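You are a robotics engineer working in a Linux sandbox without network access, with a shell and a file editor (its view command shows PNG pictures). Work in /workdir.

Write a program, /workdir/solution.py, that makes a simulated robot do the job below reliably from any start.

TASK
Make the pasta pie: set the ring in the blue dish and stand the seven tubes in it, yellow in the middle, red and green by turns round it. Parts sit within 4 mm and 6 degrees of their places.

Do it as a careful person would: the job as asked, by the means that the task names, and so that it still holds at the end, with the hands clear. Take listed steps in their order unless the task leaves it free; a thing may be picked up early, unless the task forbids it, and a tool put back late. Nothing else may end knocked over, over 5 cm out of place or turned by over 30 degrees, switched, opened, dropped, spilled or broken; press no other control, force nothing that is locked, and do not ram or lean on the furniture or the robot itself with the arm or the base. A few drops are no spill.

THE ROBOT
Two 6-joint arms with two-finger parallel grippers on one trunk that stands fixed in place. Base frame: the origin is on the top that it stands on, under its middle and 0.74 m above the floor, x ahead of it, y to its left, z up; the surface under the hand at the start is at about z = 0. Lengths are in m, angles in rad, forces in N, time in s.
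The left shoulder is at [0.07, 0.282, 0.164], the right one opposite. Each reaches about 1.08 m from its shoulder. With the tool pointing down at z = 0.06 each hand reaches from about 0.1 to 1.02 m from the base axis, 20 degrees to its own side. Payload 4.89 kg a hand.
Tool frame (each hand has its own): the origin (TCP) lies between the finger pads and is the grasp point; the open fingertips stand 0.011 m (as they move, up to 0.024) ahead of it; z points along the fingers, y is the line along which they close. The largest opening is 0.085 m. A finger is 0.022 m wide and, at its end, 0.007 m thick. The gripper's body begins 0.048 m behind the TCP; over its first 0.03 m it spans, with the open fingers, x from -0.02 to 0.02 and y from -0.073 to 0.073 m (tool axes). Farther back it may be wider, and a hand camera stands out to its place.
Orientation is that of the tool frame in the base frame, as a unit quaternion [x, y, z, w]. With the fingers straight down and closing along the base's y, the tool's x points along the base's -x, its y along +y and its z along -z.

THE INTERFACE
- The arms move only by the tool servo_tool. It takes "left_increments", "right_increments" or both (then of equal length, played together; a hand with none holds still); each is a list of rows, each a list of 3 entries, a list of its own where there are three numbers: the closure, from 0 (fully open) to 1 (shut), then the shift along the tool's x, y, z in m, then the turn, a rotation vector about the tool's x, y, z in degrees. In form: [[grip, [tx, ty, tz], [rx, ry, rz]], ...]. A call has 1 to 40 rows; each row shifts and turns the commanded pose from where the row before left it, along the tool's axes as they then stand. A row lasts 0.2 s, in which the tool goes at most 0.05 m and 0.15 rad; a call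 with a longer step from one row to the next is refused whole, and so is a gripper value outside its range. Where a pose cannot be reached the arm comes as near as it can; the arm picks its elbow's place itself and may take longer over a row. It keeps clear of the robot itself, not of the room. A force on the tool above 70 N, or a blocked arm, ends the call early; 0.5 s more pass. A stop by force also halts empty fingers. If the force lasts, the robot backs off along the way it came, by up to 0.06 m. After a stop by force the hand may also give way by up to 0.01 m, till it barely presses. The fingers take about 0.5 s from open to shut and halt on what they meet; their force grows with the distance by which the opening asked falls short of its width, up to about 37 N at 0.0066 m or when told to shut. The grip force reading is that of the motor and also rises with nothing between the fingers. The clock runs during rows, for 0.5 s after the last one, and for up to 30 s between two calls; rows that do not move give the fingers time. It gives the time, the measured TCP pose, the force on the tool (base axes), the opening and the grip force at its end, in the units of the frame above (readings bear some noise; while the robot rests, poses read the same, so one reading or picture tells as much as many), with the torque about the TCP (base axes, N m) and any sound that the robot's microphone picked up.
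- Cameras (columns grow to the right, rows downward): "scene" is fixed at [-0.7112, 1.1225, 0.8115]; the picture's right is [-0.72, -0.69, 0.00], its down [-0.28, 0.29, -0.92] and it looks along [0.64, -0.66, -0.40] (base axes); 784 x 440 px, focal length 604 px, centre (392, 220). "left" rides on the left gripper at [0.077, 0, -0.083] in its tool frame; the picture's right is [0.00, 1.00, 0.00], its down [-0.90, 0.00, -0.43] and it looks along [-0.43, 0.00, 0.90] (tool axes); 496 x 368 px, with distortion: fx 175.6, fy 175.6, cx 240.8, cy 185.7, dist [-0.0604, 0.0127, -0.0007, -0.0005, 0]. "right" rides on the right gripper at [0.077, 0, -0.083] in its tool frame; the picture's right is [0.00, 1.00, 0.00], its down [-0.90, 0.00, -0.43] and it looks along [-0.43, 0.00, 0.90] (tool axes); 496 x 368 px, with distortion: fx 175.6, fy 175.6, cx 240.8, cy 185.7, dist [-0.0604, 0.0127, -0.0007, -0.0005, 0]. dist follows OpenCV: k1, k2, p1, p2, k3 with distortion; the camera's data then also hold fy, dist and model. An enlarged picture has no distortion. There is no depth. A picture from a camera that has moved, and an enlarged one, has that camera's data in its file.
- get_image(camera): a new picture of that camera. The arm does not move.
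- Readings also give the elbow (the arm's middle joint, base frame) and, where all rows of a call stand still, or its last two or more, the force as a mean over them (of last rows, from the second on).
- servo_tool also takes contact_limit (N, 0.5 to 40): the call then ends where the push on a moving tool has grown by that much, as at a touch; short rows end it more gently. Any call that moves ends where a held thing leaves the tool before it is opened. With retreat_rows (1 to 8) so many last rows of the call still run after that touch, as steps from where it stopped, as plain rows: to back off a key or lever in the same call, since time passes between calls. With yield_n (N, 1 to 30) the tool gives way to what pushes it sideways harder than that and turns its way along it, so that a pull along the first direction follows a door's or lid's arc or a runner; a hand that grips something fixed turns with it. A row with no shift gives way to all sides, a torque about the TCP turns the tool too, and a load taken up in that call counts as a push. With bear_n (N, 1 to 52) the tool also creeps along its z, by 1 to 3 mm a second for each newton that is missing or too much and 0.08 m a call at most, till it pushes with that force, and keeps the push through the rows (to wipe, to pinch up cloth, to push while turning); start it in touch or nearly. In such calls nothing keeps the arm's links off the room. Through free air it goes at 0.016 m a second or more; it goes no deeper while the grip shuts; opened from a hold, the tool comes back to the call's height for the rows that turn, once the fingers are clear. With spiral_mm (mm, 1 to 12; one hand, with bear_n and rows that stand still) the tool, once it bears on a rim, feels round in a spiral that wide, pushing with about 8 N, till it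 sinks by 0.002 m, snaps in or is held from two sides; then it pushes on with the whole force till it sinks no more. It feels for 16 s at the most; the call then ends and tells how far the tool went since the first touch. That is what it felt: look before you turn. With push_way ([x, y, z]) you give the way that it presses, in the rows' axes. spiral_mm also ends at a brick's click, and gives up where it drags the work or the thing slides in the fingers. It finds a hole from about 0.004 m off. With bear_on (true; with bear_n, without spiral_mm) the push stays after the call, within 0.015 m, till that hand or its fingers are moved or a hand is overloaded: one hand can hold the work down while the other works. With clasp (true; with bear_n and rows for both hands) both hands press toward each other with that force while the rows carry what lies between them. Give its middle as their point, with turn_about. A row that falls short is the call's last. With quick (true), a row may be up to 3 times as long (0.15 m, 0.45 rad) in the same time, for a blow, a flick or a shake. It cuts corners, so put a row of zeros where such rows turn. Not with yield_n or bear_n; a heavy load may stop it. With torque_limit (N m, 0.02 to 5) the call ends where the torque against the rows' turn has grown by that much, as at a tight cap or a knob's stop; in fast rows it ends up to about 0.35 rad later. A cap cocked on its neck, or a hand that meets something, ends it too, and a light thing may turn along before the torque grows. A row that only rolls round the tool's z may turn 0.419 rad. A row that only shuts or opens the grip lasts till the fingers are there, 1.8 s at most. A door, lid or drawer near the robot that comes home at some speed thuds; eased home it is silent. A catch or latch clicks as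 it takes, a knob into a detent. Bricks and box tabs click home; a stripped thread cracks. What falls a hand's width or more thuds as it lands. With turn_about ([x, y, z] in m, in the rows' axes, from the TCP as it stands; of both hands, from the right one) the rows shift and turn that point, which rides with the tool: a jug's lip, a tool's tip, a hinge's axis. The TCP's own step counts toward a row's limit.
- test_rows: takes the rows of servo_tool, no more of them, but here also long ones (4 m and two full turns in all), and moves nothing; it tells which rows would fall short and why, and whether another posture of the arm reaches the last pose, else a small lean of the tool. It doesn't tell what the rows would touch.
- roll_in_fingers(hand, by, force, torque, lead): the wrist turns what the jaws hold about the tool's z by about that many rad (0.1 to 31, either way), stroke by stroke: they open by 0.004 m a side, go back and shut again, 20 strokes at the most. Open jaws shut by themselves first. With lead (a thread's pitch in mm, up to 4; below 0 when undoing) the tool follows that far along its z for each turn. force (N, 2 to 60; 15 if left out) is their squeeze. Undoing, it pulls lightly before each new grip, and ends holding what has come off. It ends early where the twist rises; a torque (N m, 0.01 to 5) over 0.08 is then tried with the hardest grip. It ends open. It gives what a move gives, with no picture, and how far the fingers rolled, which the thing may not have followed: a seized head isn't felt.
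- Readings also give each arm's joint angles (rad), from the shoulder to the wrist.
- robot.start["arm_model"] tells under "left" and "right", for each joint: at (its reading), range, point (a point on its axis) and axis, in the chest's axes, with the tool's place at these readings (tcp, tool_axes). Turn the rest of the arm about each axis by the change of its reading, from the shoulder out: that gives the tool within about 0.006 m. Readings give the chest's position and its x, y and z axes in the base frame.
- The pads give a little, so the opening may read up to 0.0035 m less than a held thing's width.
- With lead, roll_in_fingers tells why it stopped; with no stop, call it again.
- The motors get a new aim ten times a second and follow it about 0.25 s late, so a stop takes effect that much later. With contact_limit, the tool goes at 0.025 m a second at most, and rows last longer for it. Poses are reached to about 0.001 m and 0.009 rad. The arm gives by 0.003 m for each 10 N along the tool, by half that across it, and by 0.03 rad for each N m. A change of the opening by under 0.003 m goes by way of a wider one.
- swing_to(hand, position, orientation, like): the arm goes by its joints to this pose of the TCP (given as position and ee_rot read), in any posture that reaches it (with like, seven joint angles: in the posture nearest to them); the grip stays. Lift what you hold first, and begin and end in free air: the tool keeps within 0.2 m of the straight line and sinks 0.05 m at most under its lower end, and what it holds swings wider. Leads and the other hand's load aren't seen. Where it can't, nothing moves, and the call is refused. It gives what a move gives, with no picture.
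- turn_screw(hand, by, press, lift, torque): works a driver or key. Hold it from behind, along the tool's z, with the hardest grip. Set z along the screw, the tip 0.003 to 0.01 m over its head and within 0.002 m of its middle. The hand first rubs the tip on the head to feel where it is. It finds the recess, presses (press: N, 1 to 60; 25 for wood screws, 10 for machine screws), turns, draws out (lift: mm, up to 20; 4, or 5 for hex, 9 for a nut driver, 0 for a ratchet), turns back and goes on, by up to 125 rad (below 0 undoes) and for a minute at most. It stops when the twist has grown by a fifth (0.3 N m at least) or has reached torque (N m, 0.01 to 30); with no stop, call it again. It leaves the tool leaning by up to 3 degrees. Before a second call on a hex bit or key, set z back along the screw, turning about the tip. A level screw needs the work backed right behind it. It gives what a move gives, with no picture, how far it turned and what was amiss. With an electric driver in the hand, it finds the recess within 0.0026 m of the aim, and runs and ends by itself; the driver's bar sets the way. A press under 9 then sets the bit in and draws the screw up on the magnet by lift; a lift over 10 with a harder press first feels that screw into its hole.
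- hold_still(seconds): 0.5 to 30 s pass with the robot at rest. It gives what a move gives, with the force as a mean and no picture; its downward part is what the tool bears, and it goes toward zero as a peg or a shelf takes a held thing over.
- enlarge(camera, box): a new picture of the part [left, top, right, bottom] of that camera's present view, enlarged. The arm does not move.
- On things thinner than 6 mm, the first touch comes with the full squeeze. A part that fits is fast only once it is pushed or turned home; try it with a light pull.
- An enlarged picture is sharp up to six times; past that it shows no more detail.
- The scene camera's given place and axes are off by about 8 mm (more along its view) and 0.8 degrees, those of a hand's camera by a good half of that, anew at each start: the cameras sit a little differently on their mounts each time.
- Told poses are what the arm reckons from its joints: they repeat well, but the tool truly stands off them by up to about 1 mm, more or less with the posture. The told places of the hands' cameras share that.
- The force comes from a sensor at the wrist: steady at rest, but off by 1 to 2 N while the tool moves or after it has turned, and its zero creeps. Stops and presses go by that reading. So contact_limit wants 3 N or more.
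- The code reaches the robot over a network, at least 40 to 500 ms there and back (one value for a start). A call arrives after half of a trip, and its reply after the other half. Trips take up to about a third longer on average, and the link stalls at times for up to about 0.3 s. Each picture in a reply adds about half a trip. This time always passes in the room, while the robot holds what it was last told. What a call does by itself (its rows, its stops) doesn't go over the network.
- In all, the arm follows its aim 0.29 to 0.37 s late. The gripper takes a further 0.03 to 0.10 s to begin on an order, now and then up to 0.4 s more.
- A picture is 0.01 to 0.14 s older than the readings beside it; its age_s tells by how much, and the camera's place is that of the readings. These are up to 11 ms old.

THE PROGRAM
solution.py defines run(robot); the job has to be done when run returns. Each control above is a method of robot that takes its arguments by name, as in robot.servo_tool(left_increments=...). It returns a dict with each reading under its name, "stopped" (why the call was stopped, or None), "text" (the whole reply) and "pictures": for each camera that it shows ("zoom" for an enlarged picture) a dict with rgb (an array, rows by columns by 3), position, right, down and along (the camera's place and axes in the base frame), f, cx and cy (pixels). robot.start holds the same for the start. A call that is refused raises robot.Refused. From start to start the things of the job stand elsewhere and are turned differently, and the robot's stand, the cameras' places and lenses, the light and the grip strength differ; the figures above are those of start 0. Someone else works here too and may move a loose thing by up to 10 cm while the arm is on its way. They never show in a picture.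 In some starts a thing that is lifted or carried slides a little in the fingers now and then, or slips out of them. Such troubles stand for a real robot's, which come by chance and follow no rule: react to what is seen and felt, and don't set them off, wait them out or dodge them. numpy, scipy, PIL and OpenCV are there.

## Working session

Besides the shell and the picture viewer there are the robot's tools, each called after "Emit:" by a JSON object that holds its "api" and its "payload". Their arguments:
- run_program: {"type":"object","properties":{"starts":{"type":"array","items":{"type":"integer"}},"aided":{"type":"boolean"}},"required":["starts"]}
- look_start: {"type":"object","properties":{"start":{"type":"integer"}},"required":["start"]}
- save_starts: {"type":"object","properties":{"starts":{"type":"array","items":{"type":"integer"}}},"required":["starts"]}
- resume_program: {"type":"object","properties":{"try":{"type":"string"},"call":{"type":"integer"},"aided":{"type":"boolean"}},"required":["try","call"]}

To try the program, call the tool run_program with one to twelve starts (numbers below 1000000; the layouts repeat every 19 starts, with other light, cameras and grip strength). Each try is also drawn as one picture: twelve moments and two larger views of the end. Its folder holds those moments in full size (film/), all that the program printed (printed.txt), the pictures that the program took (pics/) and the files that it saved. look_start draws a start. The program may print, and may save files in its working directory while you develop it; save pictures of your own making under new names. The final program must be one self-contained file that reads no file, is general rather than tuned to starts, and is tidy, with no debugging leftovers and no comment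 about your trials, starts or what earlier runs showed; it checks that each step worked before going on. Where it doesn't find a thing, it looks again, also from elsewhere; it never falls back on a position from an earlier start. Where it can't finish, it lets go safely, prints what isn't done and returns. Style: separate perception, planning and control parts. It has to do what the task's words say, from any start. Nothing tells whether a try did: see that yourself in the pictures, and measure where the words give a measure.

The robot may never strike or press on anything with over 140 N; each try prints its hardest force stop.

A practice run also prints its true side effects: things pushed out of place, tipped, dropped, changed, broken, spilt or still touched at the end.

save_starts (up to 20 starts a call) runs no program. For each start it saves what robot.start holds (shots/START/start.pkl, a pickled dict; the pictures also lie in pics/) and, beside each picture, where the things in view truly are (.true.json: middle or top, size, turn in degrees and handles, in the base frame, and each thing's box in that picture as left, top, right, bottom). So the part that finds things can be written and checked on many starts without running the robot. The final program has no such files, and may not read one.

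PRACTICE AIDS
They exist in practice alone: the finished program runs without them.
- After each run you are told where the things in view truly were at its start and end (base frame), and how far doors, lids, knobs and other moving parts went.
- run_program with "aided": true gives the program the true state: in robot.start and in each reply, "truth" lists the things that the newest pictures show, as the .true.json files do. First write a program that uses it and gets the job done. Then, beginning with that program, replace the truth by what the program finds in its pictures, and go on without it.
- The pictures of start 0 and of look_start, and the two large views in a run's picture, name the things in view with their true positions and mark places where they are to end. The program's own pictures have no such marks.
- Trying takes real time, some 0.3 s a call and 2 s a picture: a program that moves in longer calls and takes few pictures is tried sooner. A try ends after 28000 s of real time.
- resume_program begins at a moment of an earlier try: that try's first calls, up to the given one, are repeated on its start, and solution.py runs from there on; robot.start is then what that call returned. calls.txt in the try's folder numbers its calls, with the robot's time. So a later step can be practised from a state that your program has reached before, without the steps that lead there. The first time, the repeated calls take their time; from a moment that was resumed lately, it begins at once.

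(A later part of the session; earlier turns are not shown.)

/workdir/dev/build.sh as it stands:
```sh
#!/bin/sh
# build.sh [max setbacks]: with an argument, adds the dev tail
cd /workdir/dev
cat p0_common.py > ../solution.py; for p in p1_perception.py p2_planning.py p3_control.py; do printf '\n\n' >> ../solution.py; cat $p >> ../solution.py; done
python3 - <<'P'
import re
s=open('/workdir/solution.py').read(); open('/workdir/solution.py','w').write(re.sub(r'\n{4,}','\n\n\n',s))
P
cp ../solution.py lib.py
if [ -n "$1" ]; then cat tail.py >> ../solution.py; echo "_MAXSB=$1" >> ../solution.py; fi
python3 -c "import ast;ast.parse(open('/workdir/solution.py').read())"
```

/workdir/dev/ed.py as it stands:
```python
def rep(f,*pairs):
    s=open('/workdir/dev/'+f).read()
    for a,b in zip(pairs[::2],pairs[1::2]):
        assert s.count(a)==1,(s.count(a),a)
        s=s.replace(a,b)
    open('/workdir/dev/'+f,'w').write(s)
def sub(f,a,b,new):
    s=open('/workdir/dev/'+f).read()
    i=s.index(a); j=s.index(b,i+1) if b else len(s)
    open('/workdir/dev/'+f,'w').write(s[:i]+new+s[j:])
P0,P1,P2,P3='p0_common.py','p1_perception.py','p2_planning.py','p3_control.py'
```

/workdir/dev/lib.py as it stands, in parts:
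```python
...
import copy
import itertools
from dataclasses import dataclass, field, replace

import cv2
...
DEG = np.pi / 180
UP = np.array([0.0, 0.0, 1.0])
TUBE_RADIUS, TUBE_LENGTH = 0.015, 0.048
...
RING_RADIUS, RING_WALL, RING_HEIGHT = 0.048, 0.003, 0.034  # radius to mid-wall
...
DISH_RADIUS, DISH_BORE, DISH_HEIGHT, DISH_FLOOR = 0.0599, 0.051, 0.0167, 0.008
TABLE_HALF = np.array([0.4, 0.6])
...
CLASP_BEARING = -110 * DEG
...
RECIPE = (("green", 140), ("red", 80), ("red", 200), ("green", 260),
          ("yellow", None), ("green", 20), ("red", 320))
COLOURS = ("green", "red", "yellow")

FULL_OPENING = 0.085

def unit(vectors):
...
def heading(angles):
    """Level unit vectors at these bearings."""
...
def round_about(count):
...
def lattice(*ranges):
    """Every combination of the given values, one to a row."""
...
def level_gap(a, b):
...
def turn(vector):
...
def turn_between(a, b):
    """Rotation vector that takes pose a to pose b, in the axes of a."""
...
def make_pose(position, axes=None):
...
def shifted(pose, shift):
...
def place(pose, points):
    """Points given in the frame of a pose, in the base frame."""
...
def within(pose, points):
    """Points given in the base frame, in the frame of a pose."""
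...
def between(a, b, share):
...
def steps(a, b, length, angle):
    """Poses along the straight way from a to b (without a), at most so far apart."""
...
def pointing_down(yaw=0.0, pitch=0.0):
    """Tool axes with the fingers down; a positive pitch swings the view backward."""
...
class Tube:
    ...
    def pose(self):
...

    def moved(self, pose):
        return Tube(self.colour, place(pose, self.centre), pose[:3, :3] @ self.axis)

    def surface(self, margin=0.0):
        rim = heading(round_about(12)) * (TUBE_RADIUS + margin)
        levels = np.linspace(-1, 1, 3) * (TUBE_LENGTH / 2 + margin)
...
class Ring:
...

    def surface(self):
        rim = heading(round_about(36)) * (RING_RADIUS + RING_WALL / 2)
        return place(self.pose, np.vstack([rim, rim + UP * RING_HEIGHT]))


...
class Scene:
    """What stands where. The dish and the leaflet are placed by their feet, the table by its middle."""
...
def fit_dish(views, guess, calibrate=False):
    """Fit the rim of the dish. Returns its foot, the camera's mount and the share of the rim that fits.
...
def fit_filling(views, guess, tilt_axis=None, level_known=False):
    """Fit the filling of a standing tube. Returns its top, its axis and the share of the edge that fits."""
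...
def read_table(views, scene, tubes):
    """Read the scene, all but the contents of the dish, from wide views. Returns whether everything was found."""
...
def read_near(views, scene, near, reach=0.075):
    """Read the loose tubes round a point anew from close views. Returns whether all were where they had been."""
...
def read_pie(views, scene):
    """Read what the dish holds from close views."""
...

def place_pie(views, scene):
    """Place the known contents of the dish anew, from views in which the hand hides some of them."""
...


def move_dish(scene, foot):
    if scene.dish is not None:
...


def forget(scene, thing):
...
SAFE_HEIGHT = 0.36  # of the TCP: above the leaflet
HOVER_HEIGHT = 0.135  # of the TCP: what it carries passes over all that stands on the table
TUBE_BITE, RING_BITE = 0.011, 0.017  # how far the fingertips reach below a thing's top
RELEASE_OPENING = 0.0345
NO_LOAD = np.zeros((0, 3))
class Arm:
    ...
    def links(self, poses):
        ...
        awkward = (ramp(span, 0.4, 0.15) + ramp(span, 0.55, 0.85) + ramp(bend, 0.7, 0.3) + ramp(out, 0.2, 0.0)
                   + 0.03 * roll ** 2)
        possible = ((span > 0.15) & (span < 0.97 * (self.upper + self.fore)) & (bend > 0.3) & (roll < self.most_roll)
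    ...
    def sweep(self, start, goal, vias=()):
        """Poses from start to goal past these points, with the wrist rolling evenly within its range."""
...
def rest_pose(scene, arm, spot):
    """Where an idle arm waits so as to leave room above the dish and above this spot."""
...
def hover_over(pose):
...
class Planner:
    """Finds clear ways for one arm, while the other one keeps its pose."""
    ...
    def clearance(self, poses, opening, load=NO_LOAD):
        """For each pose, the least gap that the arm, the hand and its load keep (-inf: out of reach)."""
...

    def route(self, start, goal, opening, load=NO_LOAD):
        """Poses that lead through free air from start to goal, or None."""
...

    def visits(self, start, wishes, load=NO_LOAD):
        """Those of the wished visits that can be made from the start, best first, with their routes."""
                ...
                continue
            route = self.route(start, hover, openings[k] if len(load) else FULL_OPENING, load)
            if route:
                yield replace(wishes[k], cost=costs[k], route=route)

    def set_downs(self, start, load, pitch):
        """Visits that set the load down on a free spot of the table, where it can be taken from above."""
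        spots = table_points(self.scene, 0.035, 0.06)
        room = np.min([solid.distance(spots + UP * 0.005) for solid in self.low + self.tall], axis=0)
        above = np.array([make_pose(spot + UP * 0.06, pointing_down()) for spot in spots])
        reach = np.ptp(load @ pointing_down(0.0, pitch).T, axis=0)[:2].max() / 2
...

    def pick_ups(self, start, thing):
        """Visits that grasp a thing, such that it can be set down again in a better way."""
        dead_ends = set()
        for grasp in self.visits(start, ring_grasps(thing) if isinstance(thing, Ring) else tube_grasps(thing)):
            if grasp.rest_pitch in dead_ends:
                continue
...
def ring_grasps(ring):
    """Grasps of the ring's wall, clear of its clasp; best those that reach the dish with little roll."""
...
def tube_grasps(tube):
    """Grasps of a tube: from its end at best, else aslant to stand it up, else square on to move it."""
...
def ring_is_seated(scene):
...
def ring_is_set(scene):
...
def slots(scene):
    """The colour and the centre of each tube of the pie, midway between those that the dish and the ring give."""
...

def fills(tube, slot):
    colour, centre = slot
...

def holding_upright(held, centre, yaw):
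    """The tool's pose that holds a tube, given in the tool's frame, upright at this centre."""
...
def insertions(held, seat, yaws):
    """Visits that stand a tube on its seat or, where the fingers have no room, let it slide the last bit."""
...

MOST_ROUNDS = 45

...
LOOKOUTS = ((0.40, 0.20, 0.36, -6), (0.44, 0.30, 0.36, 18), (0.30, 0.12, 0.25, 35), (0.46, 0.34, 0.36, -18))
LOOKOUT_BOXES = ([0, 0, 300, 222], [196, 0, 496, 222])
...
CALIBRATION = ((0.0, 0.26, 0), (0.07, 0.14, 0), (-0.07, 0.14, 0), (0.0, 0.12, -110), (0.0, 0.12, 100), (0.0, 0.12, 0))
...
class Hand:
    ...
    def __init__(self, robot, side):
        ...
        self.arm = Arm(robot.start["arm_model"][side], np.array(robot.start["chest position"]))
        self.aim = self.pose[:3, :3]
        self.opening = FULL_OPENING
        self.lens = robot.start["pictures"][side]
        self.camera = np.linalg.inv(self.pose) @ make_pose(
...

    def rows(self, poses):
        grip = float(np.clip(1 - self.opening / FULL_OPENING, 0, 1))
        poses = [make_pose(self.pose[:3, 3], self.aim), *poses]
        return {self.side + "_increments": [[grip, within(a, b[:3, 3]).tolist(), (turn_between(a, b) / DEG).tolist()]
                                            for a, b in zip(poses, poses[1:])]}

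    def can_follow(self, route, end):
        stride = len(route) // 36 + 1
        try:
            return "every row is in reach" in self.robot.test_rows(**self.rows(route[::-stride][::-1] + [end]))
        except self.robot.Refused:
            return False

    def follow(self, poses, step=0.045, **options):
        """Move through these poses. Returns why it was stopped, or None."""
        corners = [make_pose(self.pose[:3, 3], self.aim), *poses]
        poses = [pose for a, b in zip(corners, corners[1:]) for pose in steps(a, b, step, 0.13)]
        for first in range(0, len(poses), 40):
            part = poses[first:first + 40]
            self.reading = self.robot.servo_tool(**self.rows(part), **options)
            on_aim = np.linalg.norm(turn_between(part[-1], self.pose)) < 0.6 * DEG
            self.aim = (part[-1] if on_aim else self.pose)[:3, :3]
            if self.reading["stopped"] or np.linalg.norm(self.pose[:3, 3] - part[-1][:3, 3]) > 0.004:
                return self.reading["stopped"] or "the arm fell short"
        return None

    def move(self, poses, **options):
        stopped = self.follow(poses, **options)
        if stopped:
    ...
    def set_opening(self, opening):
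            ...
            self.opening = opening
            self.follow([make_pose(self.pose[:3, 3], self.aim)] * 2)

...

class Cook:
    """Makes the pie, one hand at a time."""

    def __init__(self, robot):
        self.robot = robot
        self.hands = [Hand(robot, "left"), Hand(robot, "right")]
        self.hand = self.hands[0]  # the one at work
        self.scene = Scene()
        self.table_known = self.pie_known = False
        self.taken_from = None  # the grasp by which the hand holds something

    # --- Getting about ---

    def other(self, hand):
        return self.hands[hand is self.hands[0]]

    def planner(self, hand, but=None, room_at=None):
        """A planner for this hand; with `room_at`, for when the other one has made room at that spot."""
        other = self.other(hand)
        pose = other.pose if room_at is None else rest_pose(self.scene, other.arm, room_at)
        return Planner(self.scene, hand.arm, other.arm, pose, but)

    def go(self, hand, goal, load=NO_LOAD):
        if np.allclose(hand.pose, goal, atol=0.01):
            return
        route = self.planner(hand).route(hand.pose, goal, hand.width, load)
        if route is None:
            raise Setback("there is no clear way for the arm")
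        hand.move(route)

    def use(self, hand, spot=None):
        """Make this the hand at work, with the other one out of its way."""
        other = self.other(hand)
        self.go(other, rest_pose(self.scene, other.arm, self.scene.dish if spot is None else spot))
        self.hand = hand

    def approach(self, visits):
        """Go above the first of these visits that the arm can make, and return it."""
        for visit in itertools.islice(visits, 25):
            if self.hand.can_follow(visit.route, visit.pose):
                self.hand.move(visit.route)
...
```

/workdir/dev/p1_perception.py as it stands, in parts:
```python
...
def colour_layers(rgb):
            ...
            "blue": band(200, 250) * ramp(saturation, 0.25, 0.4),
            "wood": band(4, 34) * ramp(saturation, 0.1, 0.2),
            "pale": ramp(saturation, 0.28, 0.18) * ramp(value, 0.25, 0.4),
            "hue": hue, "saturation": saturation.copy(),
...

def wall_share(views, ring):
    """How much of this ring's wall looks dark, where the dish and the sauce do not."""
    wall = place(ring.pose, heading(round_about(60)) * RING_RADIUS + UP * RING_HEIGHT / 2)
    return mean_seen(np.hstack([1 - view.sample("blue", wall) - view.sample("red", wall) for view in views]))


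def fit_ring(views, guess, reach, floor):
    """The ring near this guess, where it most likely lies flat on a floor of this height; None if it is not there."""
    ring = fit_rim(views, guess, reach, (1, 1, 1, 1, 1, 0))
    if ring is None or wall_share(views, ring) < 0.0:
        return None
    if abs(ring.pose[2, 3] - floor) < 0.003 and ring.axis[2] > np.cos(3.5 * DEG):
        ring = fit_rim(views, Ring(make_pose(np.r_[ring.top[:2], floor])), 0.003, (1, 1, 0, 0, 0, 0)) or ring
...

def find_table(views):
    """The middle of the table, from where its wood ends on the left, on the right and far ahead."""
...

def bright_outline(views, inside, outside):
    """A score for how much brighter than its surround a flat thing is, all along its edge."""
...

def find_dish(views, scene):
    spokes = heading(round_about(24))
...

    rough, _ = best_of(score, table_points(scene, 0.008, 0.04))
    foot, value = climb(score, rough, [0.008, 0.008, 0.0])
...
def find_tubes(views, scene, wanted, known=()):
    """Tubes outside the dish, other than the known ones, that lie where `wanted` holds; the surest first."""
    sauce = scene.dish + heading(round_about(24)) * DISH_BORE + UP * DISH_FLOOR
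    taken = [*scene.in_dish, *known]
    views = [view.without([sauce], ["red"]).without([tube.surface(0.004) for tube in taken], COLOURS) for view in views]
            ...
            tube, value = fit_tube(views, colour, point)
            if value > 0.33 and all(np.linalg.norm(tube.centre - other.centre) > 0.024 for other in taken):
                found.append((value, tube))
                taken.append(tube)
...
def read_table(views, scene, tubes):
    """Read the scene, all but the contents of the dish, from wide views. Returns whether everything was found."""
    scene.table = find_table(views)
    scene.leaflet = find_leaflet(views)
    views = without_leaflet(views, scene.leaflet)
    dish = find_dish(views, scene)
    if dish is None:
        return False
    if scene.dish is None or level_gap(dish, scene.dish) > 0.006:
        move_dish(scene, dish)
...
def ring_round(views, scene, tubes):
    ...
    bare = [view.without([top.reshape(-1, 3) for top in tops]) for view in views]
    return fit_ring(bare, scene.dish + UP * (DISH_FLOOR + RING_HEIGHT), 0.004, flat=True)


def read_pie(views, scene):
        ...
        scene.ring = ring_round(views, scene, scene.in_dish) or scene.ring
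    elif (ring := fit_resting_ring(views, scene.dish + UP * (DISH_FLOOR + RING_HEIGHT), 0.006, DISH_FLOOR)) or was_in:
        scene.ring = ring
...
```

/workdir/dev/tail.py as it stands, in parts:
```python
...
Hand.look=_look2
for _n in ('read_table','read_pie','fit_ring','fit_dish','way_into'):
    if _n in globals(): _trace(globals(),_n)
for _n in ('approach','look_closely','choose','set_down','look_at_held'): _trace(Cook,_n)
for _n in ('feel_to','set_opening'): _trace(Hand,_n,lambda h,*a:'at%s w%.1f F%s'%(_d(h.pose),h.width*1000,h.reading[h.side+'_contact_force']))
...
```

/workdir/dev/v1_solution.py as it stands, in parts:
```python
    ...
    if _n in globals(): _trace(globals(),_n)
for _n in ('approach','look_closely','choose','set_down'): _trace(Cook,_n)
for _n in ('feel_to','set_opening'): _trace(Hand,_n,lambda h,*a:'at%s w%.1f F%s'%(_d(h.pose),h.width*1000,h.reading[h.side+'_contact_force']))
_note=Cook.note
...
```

```bash
cd /workdir/dev; cat > e2.py <<'E'
from ed import *
# --- perception
sub(P1,'def find_table(','def bright_outline','''def find_table(views, dish):
    """The middle of the table: level with the dish, and midway between the edges where the warm wood ends."""
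    def warmth(offset):
        points = lattice(middles + offset, np.arange(0.2, 0.5, 0.02), [0.0])[:, [1, 0, 2]].reshape(len(middles), -1, 3)
        return np.array([view.sample("log red", points) - view.sample("log blue", points) for view in views])

    middles = np.arange(-0.2, 0.2, 0.005)
    edges = sum(mean_seen(warmth(side * (TABLE_HALF[1] - step)) - warmth(side * (TABLE_HALF[1] + step)), axis=(0, 2))
                for side in (-1, 1) for step in (0.005, 0.02))
    return np.array([dish[0], middles[np.argmax(edges)], 0.0])


''')
rep(P1,'''            "wood": band(4, 34) * ramp(saturation, 0.1, 0.2),
''','',
'''def find_dish(views, scene):''','''def find_dish(views):''',
'''best_of(score, table_points(scene, 0.008, 0.04))''','''best_of(score, lattice(np.arange(0.08, 0.65, 0.008), np.arange(-0.5, 0.5, 0.008), [0.0]))''',
'''    scene.table = find_table(views)
''','',
'''    dish = find_dish(views, scene)
    if dish is None:
        return False
''','''    dish = find_dish(views)
    if dish is None:
        return False
    if scene.table is None:
        scene.table = find_table(views, dish)
''',
'''    sauce = scene.dish + heading(round_about(24)) * DISH_BORE + UP * DISH_FLOOR
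''','''    sauce = scene.dish + heading(round_about(24)) * DISH_RADIUS + UP * DISH_FLOOR
''',
'''            if value > 0.33 and all(np.linalg.norm(tube.centre - other.centre) > 0.024 for other in taken):
''','''            if (value > 0.33 and not in_the_dish(scene, tube.centre)
                    and all(np.linalg.norm(tube.centre - other.centre) > 0.024 for other in taken)):
''',
'''    return fit_ring(bare, scene.dish + UP * (DISH_FLOOR + RING_HEIGHT), 0.004, flat=True)
''','''    return fit_rim(bare, scene.ring, 0.004, (1, 1, 0, 0, 0, 0))
''',
'''    elif (ring := fit_resting_ring(views, scene.dish + UP * (DISH_FLOOR + RING_HEIGHT), 0.006, DISH_FLOOR)) or was_in:''',
'''    elif (ring := fit_ring(views, Ring(make_pose(scene.dish + UP * DISH_FLOOR)), 0.006, DISH_FLOOR)) or was_in:''')
E
python3 e2.py; ./build.sh; cat data.py | head -30; cat > t9.py <<'E'
from rl import *
import os
for run in sorted(os.listdir('../runs')):
    if run[:3] not in('009','010'): continue
    L=load(run); V=[view(e) for e in L[:8]]
    dt=np.array([t['centre'] for x in L for t in x['truth'] if 'iron' in t['name']][0])*[1,1,0]
    d=find_dish(without_leaflet(V,find_leaflet(V))); out=[]
    I=[e for e in L if e['tag']=='inspect_pie']
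    for a,b in list(zip(I[::2],I[1::2]))[:3]:
        vs=[view(a),view(b)]; g=Ring(make_pose(dt+UP*DISH_FLOOR)); r=fit_rim(vs,g,.006,(1,1,1,1,1,0))
        isin=any('ring' in t['name'] and level_gap(t['centre'],dt)<.02 for t in a['truth'])
        out.append('%d:%s%.2f'%(isin,'fit' if r else 'no',wall_share(vs,r or g)))
    for e in L:
        if e['tag']=='look_closely':
            t=[t for t in e['truth'] if 'ring' in t['name']][0]; g=Ring(make_pose(np.array(t['centre'])*[1,1,0]-.0063*heading(t['yaw']*DEG))); out.append('table %.2f'%wall_share([view(e)],g)); break
    print(run,(d-dt)*1000,(find_table(V,d)-dt)*1000,out)
E
OMP_NUM_THREADS=1 python3 t9.py
```

```text
import pickle,glob,numpy as np,cv2
def load(s): return pickle.load(open(glob.glob(f'/workdir/runs/00[56]_start{s}/log.pkl')[0],'rb'))
def montage(ims,cols,out='/workdir/dev/a.png',labels=None,scale=1):
    ims=[cv2.resize(np.ascontiguousarray(i if i.ndim==3 else np.dstack([i]*3)),None,fx=scale,fy=scale,interpolation=cv2.INTER_AREA) for i in ims]
    h=max(i.shape[0] for i in ims); w=max(i.shape[1] for i in ims)
    rows=-(-len(ims)//cols); M=np.zeros((rows*h,cols*w,3),np.uint8)
    for k,i in enumerate(ims):
        i=np.ascontiguousarray(i)
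        if labels: cv2.putText(i,str(labels[k]),(3,12),0,0.45,(255,255,0),1)
        M[k//cols*h:k//cols*h+i.shape[0],k%cols*w:k%cols*w+i.shape[1]]=i
    cv2.imwrite(out,M[:,:,::-1])
COL=['yellow','red','green','red','green','red','green']
def things(L):
    T=L[0]['things']; tubes=[t for t in T if 'tube' in t['name']]
    key=lambda t:tuple(t['centre'])
    before=set()
    for e in L:
        o=[key(t) for t in e['truth'] if 'tube' in t['name']]
        before|={(a,b) for i,a in enumerate(o) for b in o[i+1:]}
    for _ in range(3): before|={(a,d) for a,b in before for c,d in before if b==c}
    tubes.sort(key=lambda t:sum(1 for a,b in before if b==key(t)))
    for t,c in zip(tubes,COL): t['colour']=c
    g=lambda n:[t for t in T if n in t['name']]
    return dict(tubes=tubes,dish=g('dish')[0],ring=g('ring')[0],boards=g('board'),leaflet=g('leaflet')[0])
009_start1 [ 3.6 -4.5  0. ] [ 3.6 -1.   0. ] ['0:no0.12', '1:fit0.65', '1:fit0.69', 'table 0.99']
009_start9 [2.7 4.2 0. ] [2.7 9.  0. ] ['0:no0.07', '1:fit0.53', '1:fit0.61', 'table 1.00']
010_start19 [6.9 3.6 0. ] [ 6.9 -1.   0. ] ['0:no0.17', 'table 1.00']
010_start21 [-2.  -0.1  0. ] [ -2. -11.   0.] ['0:no0.15', '1:fit0.56', '1:fit0.63', 'table 1.00']
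010_start22 [-0.4  1.3  0. ] [-0.4  4.   0. ] ['0:no0.24', '0:fit0.12', 'table 0.98']
010_start23 [-1.4 -5.8  0. ] [-1.4 -6.   0. ] ['0:fit0.21', '0:fit0.22', '0:fit0.21', 'table 0.00']
010_start24 [ 0.5 -3.7  0. ] [0.5 4.  0. ] ['0:no0.09', 'table 1.00']
010_start25 [-6.5 -4.4  0. ] [-6.5  9.   0. ] ['0:no0.22', '0:no0.21', '0:no0.20', 'table 1.00']
010_start26 [-1.7  3.9  0. ] [-1.7  4.   0. ] ['0:no0.21', 'table 0.96']
010_start27 [ 3.4 -2.3  0. ] [3.4 9.  0. ] []
010_start29 [-3.2  3.7  0. ] [-3.2  4.   0. ] ['0:no0.14', '1:fit0.81', '1:fit0.80', 'table 1.00']
010_start31 [2.6 1.2 0. ] [ 2.6 -1.   0. ] ['0:no0.38', '1:fit0.62', '1:fit0.59', 'table 0.99']
010_start32 [ 4.1 -5.6  0. ] [ 4.1 -6.   0. ] ['0:no0.22', '0:no0.23', '0:no0.21', 'table 1.00']
010_start33 [0.7 3.6 0. ] [ 0.7 -1.   0. ] ['0:no0.10', '1:fit0.75', '1:fit0.65', 'table 1.00']
```

```bash
cd /workdir/dev; cat > e3.py <<'E'
from ed import *
sub(P1,'def wall_share(','def fit_ring(','''def wall_share(views, ring):
    """How much of this ring's wall, where it is seen from the side, hides the dish and the sauce."""
    spokes = heading(round_about(60)) @ ring.pose[:3, :3].T
    wall, hiding = ring.centre + spokes * RING_RADIUS, []
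    for view in views:
        breadth = np.abs((unit(view.position - wall) * spokes).sum(1))
        points = wall[breadth > 0.5 * breadth.max()]
        hiding.append(1 - view.sample("blue", points) - view.sample("red", points))
    return mean_seen(np.hstack(hiding))


''')
rep(P1,'wall_share(views, ring) < 0.0','wall_share(views, ring) < 0.5')
E
python3 e3.py; ./build.sh; sed -i 's/d=find_dish.*; out/d=dt; out/' t9.py; OMP_NUM_THREADS=1 python3 t9.py | cut -d'[' -f1,4; python3 rl.py 009_start9 33 34 37 38
```

```text
009_start1 ['0:no0.17', '1:fit0.64', '1:fit0.69', 'table 0.99']
009_start9 ['0:no0.12', '1:fit0.40', '1:fit0.59', 'table 0.99']
010_start19 ['0:no0.13', 'table 1.00']
010_start21 ['0:no0.22', '1:fit0.40', '1:fit0.57', 'table 1.00']
010_start22 ['0:no0.30', '0:fit0.03', 'table 0.96']
010_start23 ['0:fit0.21', '0:fit0.21', '0:fit0.21', 'table 0.00']
010_start24 ['0:no0.14', 'table 1.00']
010_start25 ['0:no0.30', '0:no0.36', '0:no0.28', 'table 1.00']
010_start26 ['0:no0.25', 'table 0.92']
010_start27 []
010_start29 ['0:no0.19', '1:fit0.94', '1:fit0.89', 'table 1.00']
010_start31 ['0:no0.57', '1:fit0.63', '1:fit0.57', 'table 0.99']
010_start32 ['0:no0.34', '0:no0.37', '0:no0.34', 'table 1.00']
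010_start33 ['0:no0.12', '1:fit0.84', '1:fit0.68', 'table 1.00']
```

View /workdir/dev/a.png

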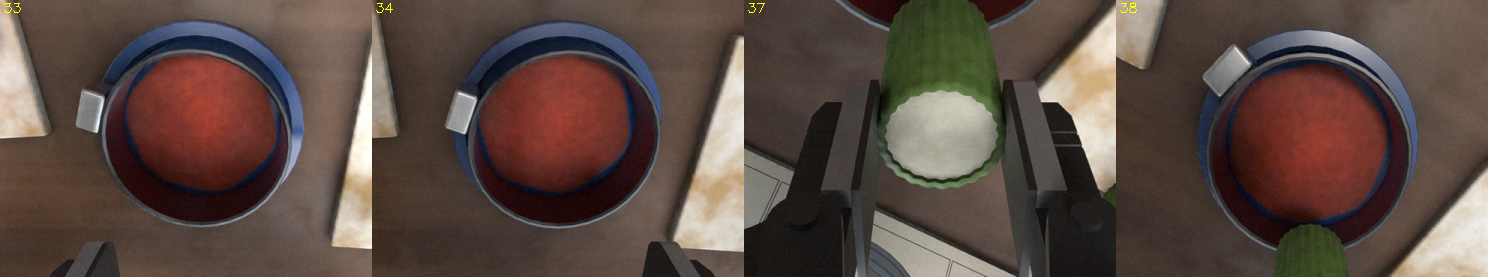

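```bash
cd /workdir/dev; cat > e3.py <<'E'
from ed import *
sub(P1,'def wall_share(','def fit_ring(','''def blue_share(views, ring):
    """How much of this ring's wall, where it is seen from the side, shows the blue of the dish."""
    spokes = heading(round_about(60)) @ ring.pose[:3, :3].T
    wall, blue = ring.top - ring.axis * 0.009 + spokes * RING_RADIUS, []
    for view in views:
        breadth = np.abs((unit(view.position - wall) * spokes).sum(1))
        blue.append(view.sample("blue", wall[breadth > 0.5 * breadth.max()]))
    return mean_seen(np.hstack(blue))


''')
rep(P1,'wall_share(views, ring) < 0.5','blue_share(views, ring) > 0.3')
E
python3 e3.py; ./build.sh; sed -i 's/wall_share/blue_share/g' t9.py; OMP_NUM_THREADS=1 python3 t9.py | cut -d'[' -f1,4
```

```text
009_start1 ['0:no0.41', '1:fit0.00', '1:fit0.00', 'table 0.00']
009_start9 ['0:no0.42', '1:fit0.00', '1:fit0.00', 'table 0.00']
010_start19 ['0:no0.36', 'table 0.00']
010_start21 ['0:no0.62', '1:fit0.00', '1:fit0.00', 'table 0.00']
010_start22 ['0:no0.36', '0:fit0.84', 'table 0.00']
010_start23 ['0:fit0.73', '0:fit0.73', '0:fit0.72', 'table 0.00']
010_start24 ['0:no0.62', 'table 0.00']
010_start25 ['0:no0.36', '0:no0.41', '0:no0.36', 'table 0.00']
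010_start26 ['0:no0.33', 'table 0.00']
010_start27 []
010_start29 ['0:no0.57', '1:fit0.00', '1:fit0.00', 'table 0.00']
010_start31 ['0:no0.20', '1:fit0.00', '1:fit0.00', 'table 0.00']
010_start32 ['0:no0.51', '0:no0.48', '0:no0.51', 'table 0.00']
010_start33 ['0:no0.51', '1:fit0.00', '1:fit0.00', 'table 0.00']
```

```bash
cd /workdir/dev; cat > e4.py <<'E'
from ed import *
rep(P1,'blue_share(views, ring) > 0.3','blue_share(views, ring) > 0.12')
sub(P1,'def place_pie(','def move_dish','')
# --- planning
sub(P2,'    def route(self','    def visits(','''    def routes(self, start, goal, opening, load=NO_LOAD):
        """Ways through free air from start to goal, as lists of poses, the most direct first."""
        a, b = start[:3, 3], goal[:3, 3]
        level, high = max(a[2], b[2]), max(a[2], b[2], SAFE_HEIGHT)
        detours = ([], [[*a[:2], level], [*b[:2], level]], [[0.3, (a[1] + b[1]) / 4, level]],
                   [[0.3, a[1] / 2, level], [0.3, b[1] / 2, min(a[2], b[2])]], [[*a[:2], high], [*b[:2], high]],
                   [[0.3, a[1] / 2, a[2]], [0.3, b[1] / 2, b[2]]])
        at_start, at_goal = self.clearance([start, goal], opening, load)
        least = max(min(0.003, at_start, at_goal) - 0.002, -0.02)
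        for vias in detours:
            poses = self.arm.sweep(start, goal, vias)
            if self.clearance(poses, opening, load)[0 if np.isfinite(at_start) else 3:].min(initial=at_goal) >= least:
                yield poses

''')
rep(P2,'''            route = self.route(start, hover, openings[k] if len(load) else FULL_OPENING, load)
            if route:
                yield replace(wishes[k], cost=costs[k], route=route)
''','''            for route in itertools.islice(self.routes(start, hover, openings[k] if len(load) else FULL_OPENING, load), 2):
                yield replace(wishes[k], cost=costs[k], route=route)
''',
'''        spots = table_points(self.scene, 0.035, 0.06)
''','''        spots = table_points(self.scene, 0.035, 0.06)
        spots = spots[spots[:, 0] > 0.18 + 0.2 * np.abs(spots[:, 1])]
''',
'''    def pick_ups(self, start, thing):
        """Visits that grasp a thing, such that it can be set down again in a better way."""
        dead_ends = set()
        for grasp in self.visits(start, ring_grasps(thing) if isinstance(thing, Ring) else tube_grasps(thing)):
''','''    def pick_ups(self, start, thing, misses):
        """Visits that grasp a thing such that it can be set down again; those like earlier misses come last."""
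        grasps, dead_ends = ring_grasps(thing) if isinstance(thing, Ring) else tube_grasps(thing), set()
        for grasp, miss in itertools.product(grasps, misses):
            if level_gap(grasp.pose[:3, 3], miss[:3, 3]) < 0.1:
                grasp.cost += 0.5 + (np.sum(grasp.pose[:3, :3] * miss[:3, :3]) > 1 + 2 * np.cos(40 * DEG))
        for grasp in self.visits(start, grasps):
''',
'''                   + 0.03 * roll ** 2)''','''                   + ramp(-np.sign(self.foot[1]) * positions[:, 1], 0.12, 0.35) + 0.03 * roll ** 2)''')
sub(P2,'def fills(','def holding_upright','''def fills(tube, slot, leeway):
    colour, centre = slot
    return tube.colour == colour and tube.upright and np.linalg.norm(tube.centre - centre) < leeway


def unfilled_slots(scene):
    return [number for number, slot in enumerate(slots(scene))
            if not any(fills(tube, slot, TOLERANCE) for tube in scene.in_dish)]


def empty_slots(scene):
    return [number for number, (_, centre) in enumerate(slots(scene))
            if all(level_gap(tube.surface(), centre).min() > 0.009 < level_gap(tube.centre, centre)
                   for tube in scene.in_dish)]


def strays(scene):
    """The tubes in the dish that are not well within a place of theirs."""
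    places = slots(scene) if ring_is_seated(scene) else []
    return [tube for tube in scene.in_dish if not any(fills(tube, slot, 0.75 * TOLERANCE) for slot in places)]


def undone(scene):
    """What the pie still lacks, in words."""
    if not ring_is_set(scene):
        return ["the ring is not set in the dish"]
    return [f"a {RECIPE[number][0]} tube is not in its place" for number in unfilled_slots(scene)]


def way_into(scene, centre):
    """For the slot with this centre: where a tube passes the tops of the others, then the ring's rim, then stands."""
    offsets = np.arange(-0.005, 0.00501, 0.0001)
    spots = centre + lattice(offsets, offsets, [0.0])
    off = level_gap(spots, centre)
    to_ring = RING_RADIUS - RING_WALL / 2 - TUBE_RADIUS - level_gap(spots, scene.ring.centre)
    to_tubes = np.min([off + 1] + [level_gap(spots, tube.centre) - 2 * TUBE_RADIUS for tube in scene.in_dish], axis=0)
    merits = (np.minimum(to_tubes, 0.0025) - 0.05 * off,
              np.minimum(np.minimum(to_ring, 3 * to_tubes + 0.0015), 0.002) - 0.05 * off,
              np.minimum(np.minimum(to_ring, to_tubes), 0.0004) - 0.2 * off - (off > 0.0015))
    return [spots[np.argmax(merit)] for merit in merits]


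''')
rep(P0,'''COLOURS = ("green", "red", "yellow")
''','''COLOURS = ("green", "red", "yellow")
TOLERANCE = 0.004
''')
# --- control
rep(P3,'MOST_ROUNDS = 45','MOST_ROUNDS, MOST_SETBACKS_IN_A_ROW = 60, 8',
'''        self.aim = self.pose[:3, :3]
        self.opening = FULL_OPENING
''','''        self.aim, self.opening = self.pose, FULL_OPENING  # as last commanded
        self.misses = []  # poses of the grasps that came to nothing
''')
sub(P3,'    def rows(self','    def move(self','''    def rows(self, poses):
        grip = float(np.clip(1 - self.opening / FULL_OPENING, 0, 1))
        return {self.side + "_increments": [[grip, within(a, b[:3, 3]).tolist(), (turn_between(a, b) / DEG).tolist()]
                                            for a, b in zip([self.aim, *poses], poses)]}

    def can_follow(self, route, end):
        stride = len(route) // 38 + 1
        try:
            return "every row is in reach" in self.robot.test_rows(**self.rows(route[::-stride][::-1] + [end]))
        except self.robot.Refused:
            return False

    def follow(self, poses, step=0.045, **options):
        """Move through these poses and come to rest. Returns why it was stopped, or None."""
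        poses = [pose for a, b in zip([self.aim, *poses], poses) for pose in steps(a, b, step, 0.13)]
        poses += poses[-1:] * (3 if len(poses) > 4 and not options else 1)
        for first in range(0, len(poses), 40):
            part = poses[first:first + 40]
            self.reading = self.robot.servo_tool(**self.rows(part), **options)
            self.aim = part[-1]
            if self.reading["stopped"]:
                break
        short, askew = np.linalg.norm([self.pose[:3, 3] - self.aim[:3, 3], turn_between(self.aim, self.pose)], axis=1)
        # The arm sticks and slips about its aim, so a small miss only counts in part.
        self.aim = between(self.aim, self.pose, 0.25 if short < 0.002 and askew < DEG else 1.0)
        return self.reading["stopped"] or ("the arm fell short" if short > 0.006 else None)

''')
rep(P3,'''            self.follow([make_pose(self.pose[:3, 3], self.aim)] * 2)''','''            self.follow([self.aim])''')
sub(P3,'class Cook:',None,'''class Cook:
    """Makes the pie, one hand at a time."""

    def __init__(self, robot):
        self.hands = [Hand(robot, "left"), Hand(robot, "right")]
        self.hand = self.hands[0]  # the one at work
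        self.setbacks = (Setback, robot.Refused)
        self.scene = Scene()
        self.dish_known = self.table_known = False
        self.pie_seen_by = None  # the hand that has seen the pie as it is now
        self.held = self.grasp = None  # what the hand holds, in the tool frame, and how it was taken

    # --- Getting about ---

    def other(self, hand):
        return self.hands[hand is self.hands[0]]

    def planner(self, hand, but=None, room_at=None):
        """A planner for this hand; with `room_at`, for when the other one has made room at that spot."""
        other = self.other(hand)
        pose = other.pose if room_at is None else rest_pose(self.scene, other.arm, room_at)
        return Planner(self.scene, hand.arm, other.arm, pose, but)

    def go(self, hand, goal):
        if np.allclose(hand.pose, goal, atol=0.01):
            return
        load = self.held.surface() if self.held and hand is self.hand else NO_LOAD
        for route in self.planner(hand).routes(hand.aim, goal, max(hand.width, hand.opening), load):
            if hand.can_follow(route, goal):
                hand.move(route)
                return
        raise Setback("there is no clear way for the arm")

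    def over_dish(self, aside=0.0, height=HOVER_HEIGHT + 0.01, yaw=0.0):
        return make_pose(self.scene.dish + [0.0, aside, height], pointing_down(yaw))

    def use(self, hand, spot=None):
        """Make this the hand at work, with the other one out of its way."""
        other = self.other(hand)
        rest = rest_pose(self.scene, other.arm, self.scene.dish if spot is None else spot)
        if hand.sign * hand.pose[1, 3] < -0.15 and not np.allclose(other.pose, rest, atol=0.01):
            self.go(hand, self.over_dish())
        self.go(other, rest)
        self.hand = hand

    def approach(self, visits):
        """Go above the first of these visits that the arm can make, and return it."""
        for visit in itertools.islice(visits, 40):
            if self.hand.can_follow(visit.route, visit.pose):
                self.hand.move(visit.route)
                return visit
        raise Setback("the hand has no room there")

    def rise(self):
        pose = self.hand.aim
        if pose[2, 3] < HOVER_HEIGHT - 0.005:
            self.hand.follow(steps(pose, shifted(pose, UP * 0.016), 0.008, 1) + [hover_over(pose)])

    # --- Looking ---

    def survey(self):
        """Look over the table, from further places while something is missing."""
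        views, calibrated = [], all(hand.mount.any() for hand in self.hands)
        for count, (x, y, z, pitch) in enumerate(LOOKOUTS, 1):
            for hand in (self.hand, self.other(self.hand)):
                with suppress(Setback):
                    if count > 2 and self.scene.dish is not None:
                        self.use(hand)
                    hand.opening = FULL_OPENING
                    self.go(hand, make_pose([x, y * hand.sign, z], pointing_down(0.0, pitch * DEG)))
                views += [hand.look(box) for box in LOOKOUT_BOXES]
            if count >= 2 and read_table(views, self.scene, tubes=calibrated):
                break
        if self.scene.dish is None:
            raise Setback("the dish was not found")
        self.dish_known, self.table_known = True, calibrated

    def calibrate(self, hand):
        """Find how the hand's camera sits on its mount, from views of the dish."""
        self.use(hand)
        views = []
        for aside, height, yaw in CALIBRATION:
            self.go(hand, self.over_dish(aside * hand.sign, height, yaw * hand.sign * DEG))
            views.append(hand.look_at(self.scene.dish + UP * DISH_HEIGHT, 0.08))
        dish, mount, share = fit_dish(views, self.scene.dish, calibrate=True)
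        if share < 0.4:
            self.dish_known = False
            raise Setback("the views of the dish do not agree")
        self.scene.dish, hand.mount = dish, mount

    def check_dish(self, views, leeway):
        """Where these close views show the dish, provided that it has not been moved."""
        dish, _, share = fit_dish(views, self.scene.dish)
        if share < 0.15 or level_gap(dish, self.scene.dish) > leeway:
            self.dish_known = False
            raise Setback("the dish is not where it was")
        return dish

    def inspect_pie(self, hand):
        """Look into the dish from two places."""
        self.use(hand)
        hand.opening, views = FULL_OPENING, []
        for aside in (0.03, -0.03):
            self.go(hand, self.over_dish(aside))
            views.append(hand.look_at(self.scene.dish + UP * 0.035, 0.07))
        move_dish(self.scene, self.check_dish(views, 0.01))
        read_pie(views, self.scene)
        self.pie_seen_by = hand

    def look_closely(self, thing):
        """From above a thing, place it and its neighbours anew, and return it."""
        if in_the_dish(self.scene, thing.centre) and self.pie_seen_by is self.hand:
            return thing
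        view = self.hand.look_at(thing.centre, 0.09)
        self.table_known &= read_near([view], self.scene, thing.centre)
        if isinstance(thing, Ring):
            thing = self.scene.ring = fit_ring([view], thing, 0.012, 0.0)
        else:
            alike = [tube for tube in self.scene.loose
                     if tube.colour == thing.colour and level_gap(tube.centre, thing.centre) < 0.03]
            thing = min(alike, key=lambda tube: level_gap(tube.centre, thing.centre), default=None)
        if thing is None:
            raise Setback("the thing is not where it was")
        return thing

    def look_at_held(self):
        """See how the held thing sits in the fingers now, and that the dish is still below."""
        self.check_hold()
        hand, thing = self.hand, self.held.moved(self.hand.pose)
        if isinstance(thing, Ring):
            thing = fit_rim([hand.look_at(thing.top, 0.068)], thing, 0.008, (1, 0, 1, 0, 1, 0), hand.pose)
        else:
            top, axis, share = fit_filling([hand.look_at(thing.top, 0.028)], thing.top, hand.pose[:3, 1])
            thing = Tube(thing.colour, top - axis * TUBE_LENGTH / 2, axis) if share > 0.6 else None
        if thing is None:
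            raise Setback("the thing does not sit in the fingers as it should")
        self.held = thing.moved(np.linalg.inv(hand.pose))
        self.check_dish([hand.look_at(self.scene.dish + UP * DISH_HEIGHT, 0.075)], 0.003)

    # --- Handling ---

    def choose(self, things):
        """The thing among these that is easiest to take, and the hand for it; None if none can be taken."""
        choices = []
        for thing, hand in itertools.product(things, self.hands):
            if grasp := next(self.planner(hand, thing, thing.centre).pick_ups(hand.aim, thing, hand.misses), None):
                choices.append((grasp.cost + 0.4 * (hand is not self.hand), thing, hand))
        return min(choices, key=lambda choice: choice[0])[1:] if choices else None

    def take(self, thing, hand):
        hand.misses.append(make_pose(thing.centre))
        self.use(hand, thing.centre)
        hand.opening = FULL_OPENING
        hand.misses[-1] = self.approach(self.planner(hand, thing).pick_ups(hand.aim, thing, hand.misses[:-1])).pose
        thing = self.look_closely(thing)
        grasp = self.approach(self.planner(hand, thing).pick_ups(hand.aim, thing, hand.misses[:-1]))
        if level_gap(thing.centre, self.scene.dish) < 2 * DISH_RADIUS:
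            self.pie_seen_by = None
        hand.set_opening(grasp.opening)
        if hand.feel_to(shifted(grasp.pose, UP * 0.025), 0.005, 6) > 0.004 or hand.feel_to(grasp.pose, 0.003, 5) > 0.004:
            raise Setback("the fingers met something on the way down")
        hand.set_opening(max(grasp.width - 0.008, 0.0))
        self.held, self.grasp = thing.moved(np.linalg.inv(grasp.pose)), grasp
        self.check_hold()
        hand.misses.pop()
        forget(self.scene, thing)
        self.rise()
        self.check_hold()

    def holds(self):
        return self.held is not None and -0.0025 < self.hand.width - self.grasp.width < 0.003

    def check_hold(self):
        if not self.holds():
            raise Setback("the fingers do not hold what they should")

    def release(self, play):
        """Open the fingers by this much and rise."""
        self.hand.set_opening(min(self.hand.width + play, FULL_OPENING))
        self.held = None
        self.rise()

    def set_down(self):
        """Set the held thing down on a free spot of the table, upright if the grasp allows."""
        hand = self.hand
        visit = self.approach(self.planner(hand).set_downs(hand.aim, self.held.surface(), self.grasp.rest_pitch))
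        self.check_hold()
        if hand.feel_to(shifted(visit.pose, UP * 0.015), 0.005, 6) > 0.003:
            raise Setback("the spot is not free")
        hand.feel_to(shifted(visit.pose, UP * -0.006), 0.0015)
        self.check_hold()
        if isinstance(self.held, Tube):
            self.scene.loose.append(self.held.moved(hand.pose))
        self.release(0.016)

    def set_ring(self, hand):
        """Bring the ring into the dish, with its clasp as the leaflet shows it."""
        def seat():
            return (make_pose(self.scene.dish + UP * DISH_FLOOR, turn(UP * CLASP_BEARING))
                    @ np.linalg.inv(self.held.pose))

        if self.pie_seen_by is not hand:
            self.inspect_pie(hand)
        self.take(self.scene.ring, hand)
        self.pie_seen_by = None
        self.go(hand, hover_over(seat()))
        self.look_at_held()
        for aside in (np.zeros(3), *heading(round_about(6)[[0, 3, 1, 4, 2, 5]]) * 0.0015):
            hand.move([shifted(seat(), aside + UP * (0.012 if aside.any() else 0.022))])
            if hand.feel_to(shifted(seat(), aside - UP * 0.003), 0.0015) < 0.007:
                self.check_hold()
                self.scene.ring = self.held.moved(hand.pose)
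                self.release(0.01)
                return
            hand.move([shifted(hand.aim, UP * 0.003)])
        raise Setback("the ring caught on the dish")

    def put_aside(self, tube, hand):
        self.take(tube, hand)
        self.set_down()

    def stand_in_pie(self, tube, hand, slot):
        """Take a tube and stand it in the slot of this number, or on the table if it could only be taken aslant."""
        if tube.upright and self.pie_seen_by is not hand:
            self.inspect_pie(hand)
            if not ring_is_set(self.scene) or slot not in empty_slots(self.scene):
                return
        self.take(tube, hand)
        if abs(self.held.axis[2]) < 0.99 or not tube.upright:
            self.set_down()
            return
        self.pie_seen_by = None
        way = way_into(self.scene, slots(self.scene)[slot][1])
        wishes = insertions(self.held, way[-1], round_about(36))
        pose = self.approach(self.planner(hand).visits(hand.aim, wishes, self.held.surface())).pose
        for _ in range(3):
            self.look_at_held()
            if self.insert(way, np.arctan2(-pose[1, 0], -pose[0, 0])):
                self.release(RELEASE_OPENING - hand.width)
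                return
            self.rise()
        raise Setback("the tube caught on its way in")

    def insert(self, way, yaw):
        """Lower the held tube along its way by feel. Returns whether it went in."""
        hand = self.hand
        visit = next(self.planner(hand).visits(hand.aim, insertions(self.held, way[-1], [yaw])), None)
        if visit is None:
            raise Setback("the hand has no room there")
        past_tubes, past_ring = (holding_upright(self.held, centre, yaw) for centre in way[:2])
        hand.move([shifted(past_tubes, UP * (TUBE_LENGTH + height)) for height in (0.009, 0.005)])
        for pose, height in ((past_tubes, RING_HEIGHT + 0.007), (past_ring, RING_HEIGHT + 0.003),
                             (past_ring, RING_HEIGHT - 0.006)):
            if hand.feel_to(shifted(pose, UP * height), 0.0015) > 0.003:
                return False
        hand.feel_to(visit.pose, 0.002, 5)
        self.check_hold()
        return place(hand.pose, self.held.centre)[2] - way[-1][2] < TUBE_BITE + 0.006

    def let_go(self):
        """After a setback: put down what the hand still holds, and leave it open and raised."""
        self.table_known = False
        if self.held is not None:
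            self.pie_seen_by = None
        for put_down in (self.set_down, self.put_back):
            if self.holds():
                with suppress(*self.setbacks):
                    self.rise()
                    put_down()
        if self.holds():
            self.hand.feel_to(shifted(self.hand.aim, UP * -self.held.moved(self.hand.aim).surface()[:, 2].min()), 0.003)
        self.release(0.013 if self.held else 0.0)

    def put_back(self):
        self.go(self.hand, hover_over(self.grasp.pose))
        self.hand.feel_to(self.grasp.pose, 0.003)
        self.release(0.013)

    # --- The job ---

    def next_step(self):
        """Do the next thing that the pie lacks. Returns whether the pie was found complete."""
        scene = self.scene
        if not self.dish_known:
            self.survey()
        for hand in self.hands[::-1]:
            if not hand.mount.any():
                self.calibrate(hand)
        if self.pie_seen_by is None:
            self.inspect_pie(self.hand)
        if choice := self.choose(strays(scene)):
            self.put_aside(*choice)
            return False
        if not undone(scene):
            return True
        if not self.table_known:
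            self.survey()
        if not ring_is_set(scene):
            if scene.ring is None or not (choice := self.choose([scene.ring])):
                raise Setback("the ring is not to be had")
            self.set_ring(choice[1])
            return False
        for slot in empty_slots(scene):
            if choice := self.choose([tube for tube in scene.loose if tube.colour == RECIPE[slot][0]]):
                self.stand_in_pie(*choice, slot)
                return False
        raise Setback("the missing tubes are not to be had")

    def make_pie(self):
        for hand in self.hands:
            hand.follow([shifted(hand.aim, UP * max(SAFE_HEIGHT - hand.aim[2, 3], 0.0))])
        done, in_a_row = False, 0
        for _ in range(MOST_ROUNDS):
            try:
                done, in_a_row = self.next_step(), 0
            except self.setbacks as setback:
                self.note(setback)
                self.let_go()
                in_a_row += 1
            if done or in_a_row >= MOST_SETBACKS_IN_A_ROW:
                break
        for hand in (self.hand, self.other(self.hand)):
            with suppress(*self.setbacks):
                self.go(hand, make_pose([0.44, 0.3 * hand.sign, SAFE_HEIGHT], pointing_down()))
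        print("The pasta pie is made." if done else "Not done: " + "; ".join(undone(self.scene) or ["the last check"]))

    def note(self, setback):
        print("Looking again:", setback)


def run(robot):
    Cook(robot).make_pie()
''')
rep(P0,'import itertools\n','import itertools\nfrom contextlib import suppress\n',
'''    def surface(self):
        rim = heading(round_about(36))''','''    def moved(self, pose):
        return Ring(pose @ self.pose)

    def surface(self):
        rim = heading(round_about(36))''')
rep('tail.py',"'fit_ring','fit_dish'","'fit_ring','fit_dish'","for _n in ('approach','look_closely','choose','set_down','look_at_held'): _trace(Cook,_n)",
"for _n in ('approach','look_closely','choose','set_down'): _trace(Cook,_n)\n_trace(Cook,'look_at_held',lambda c:_d(c.held))")
E
python3 e4.py && ./build.sh 8; python3 -m pyflakes lib.py 2>&1 | head
```

```text
python3.13: No module named pyflakes
```

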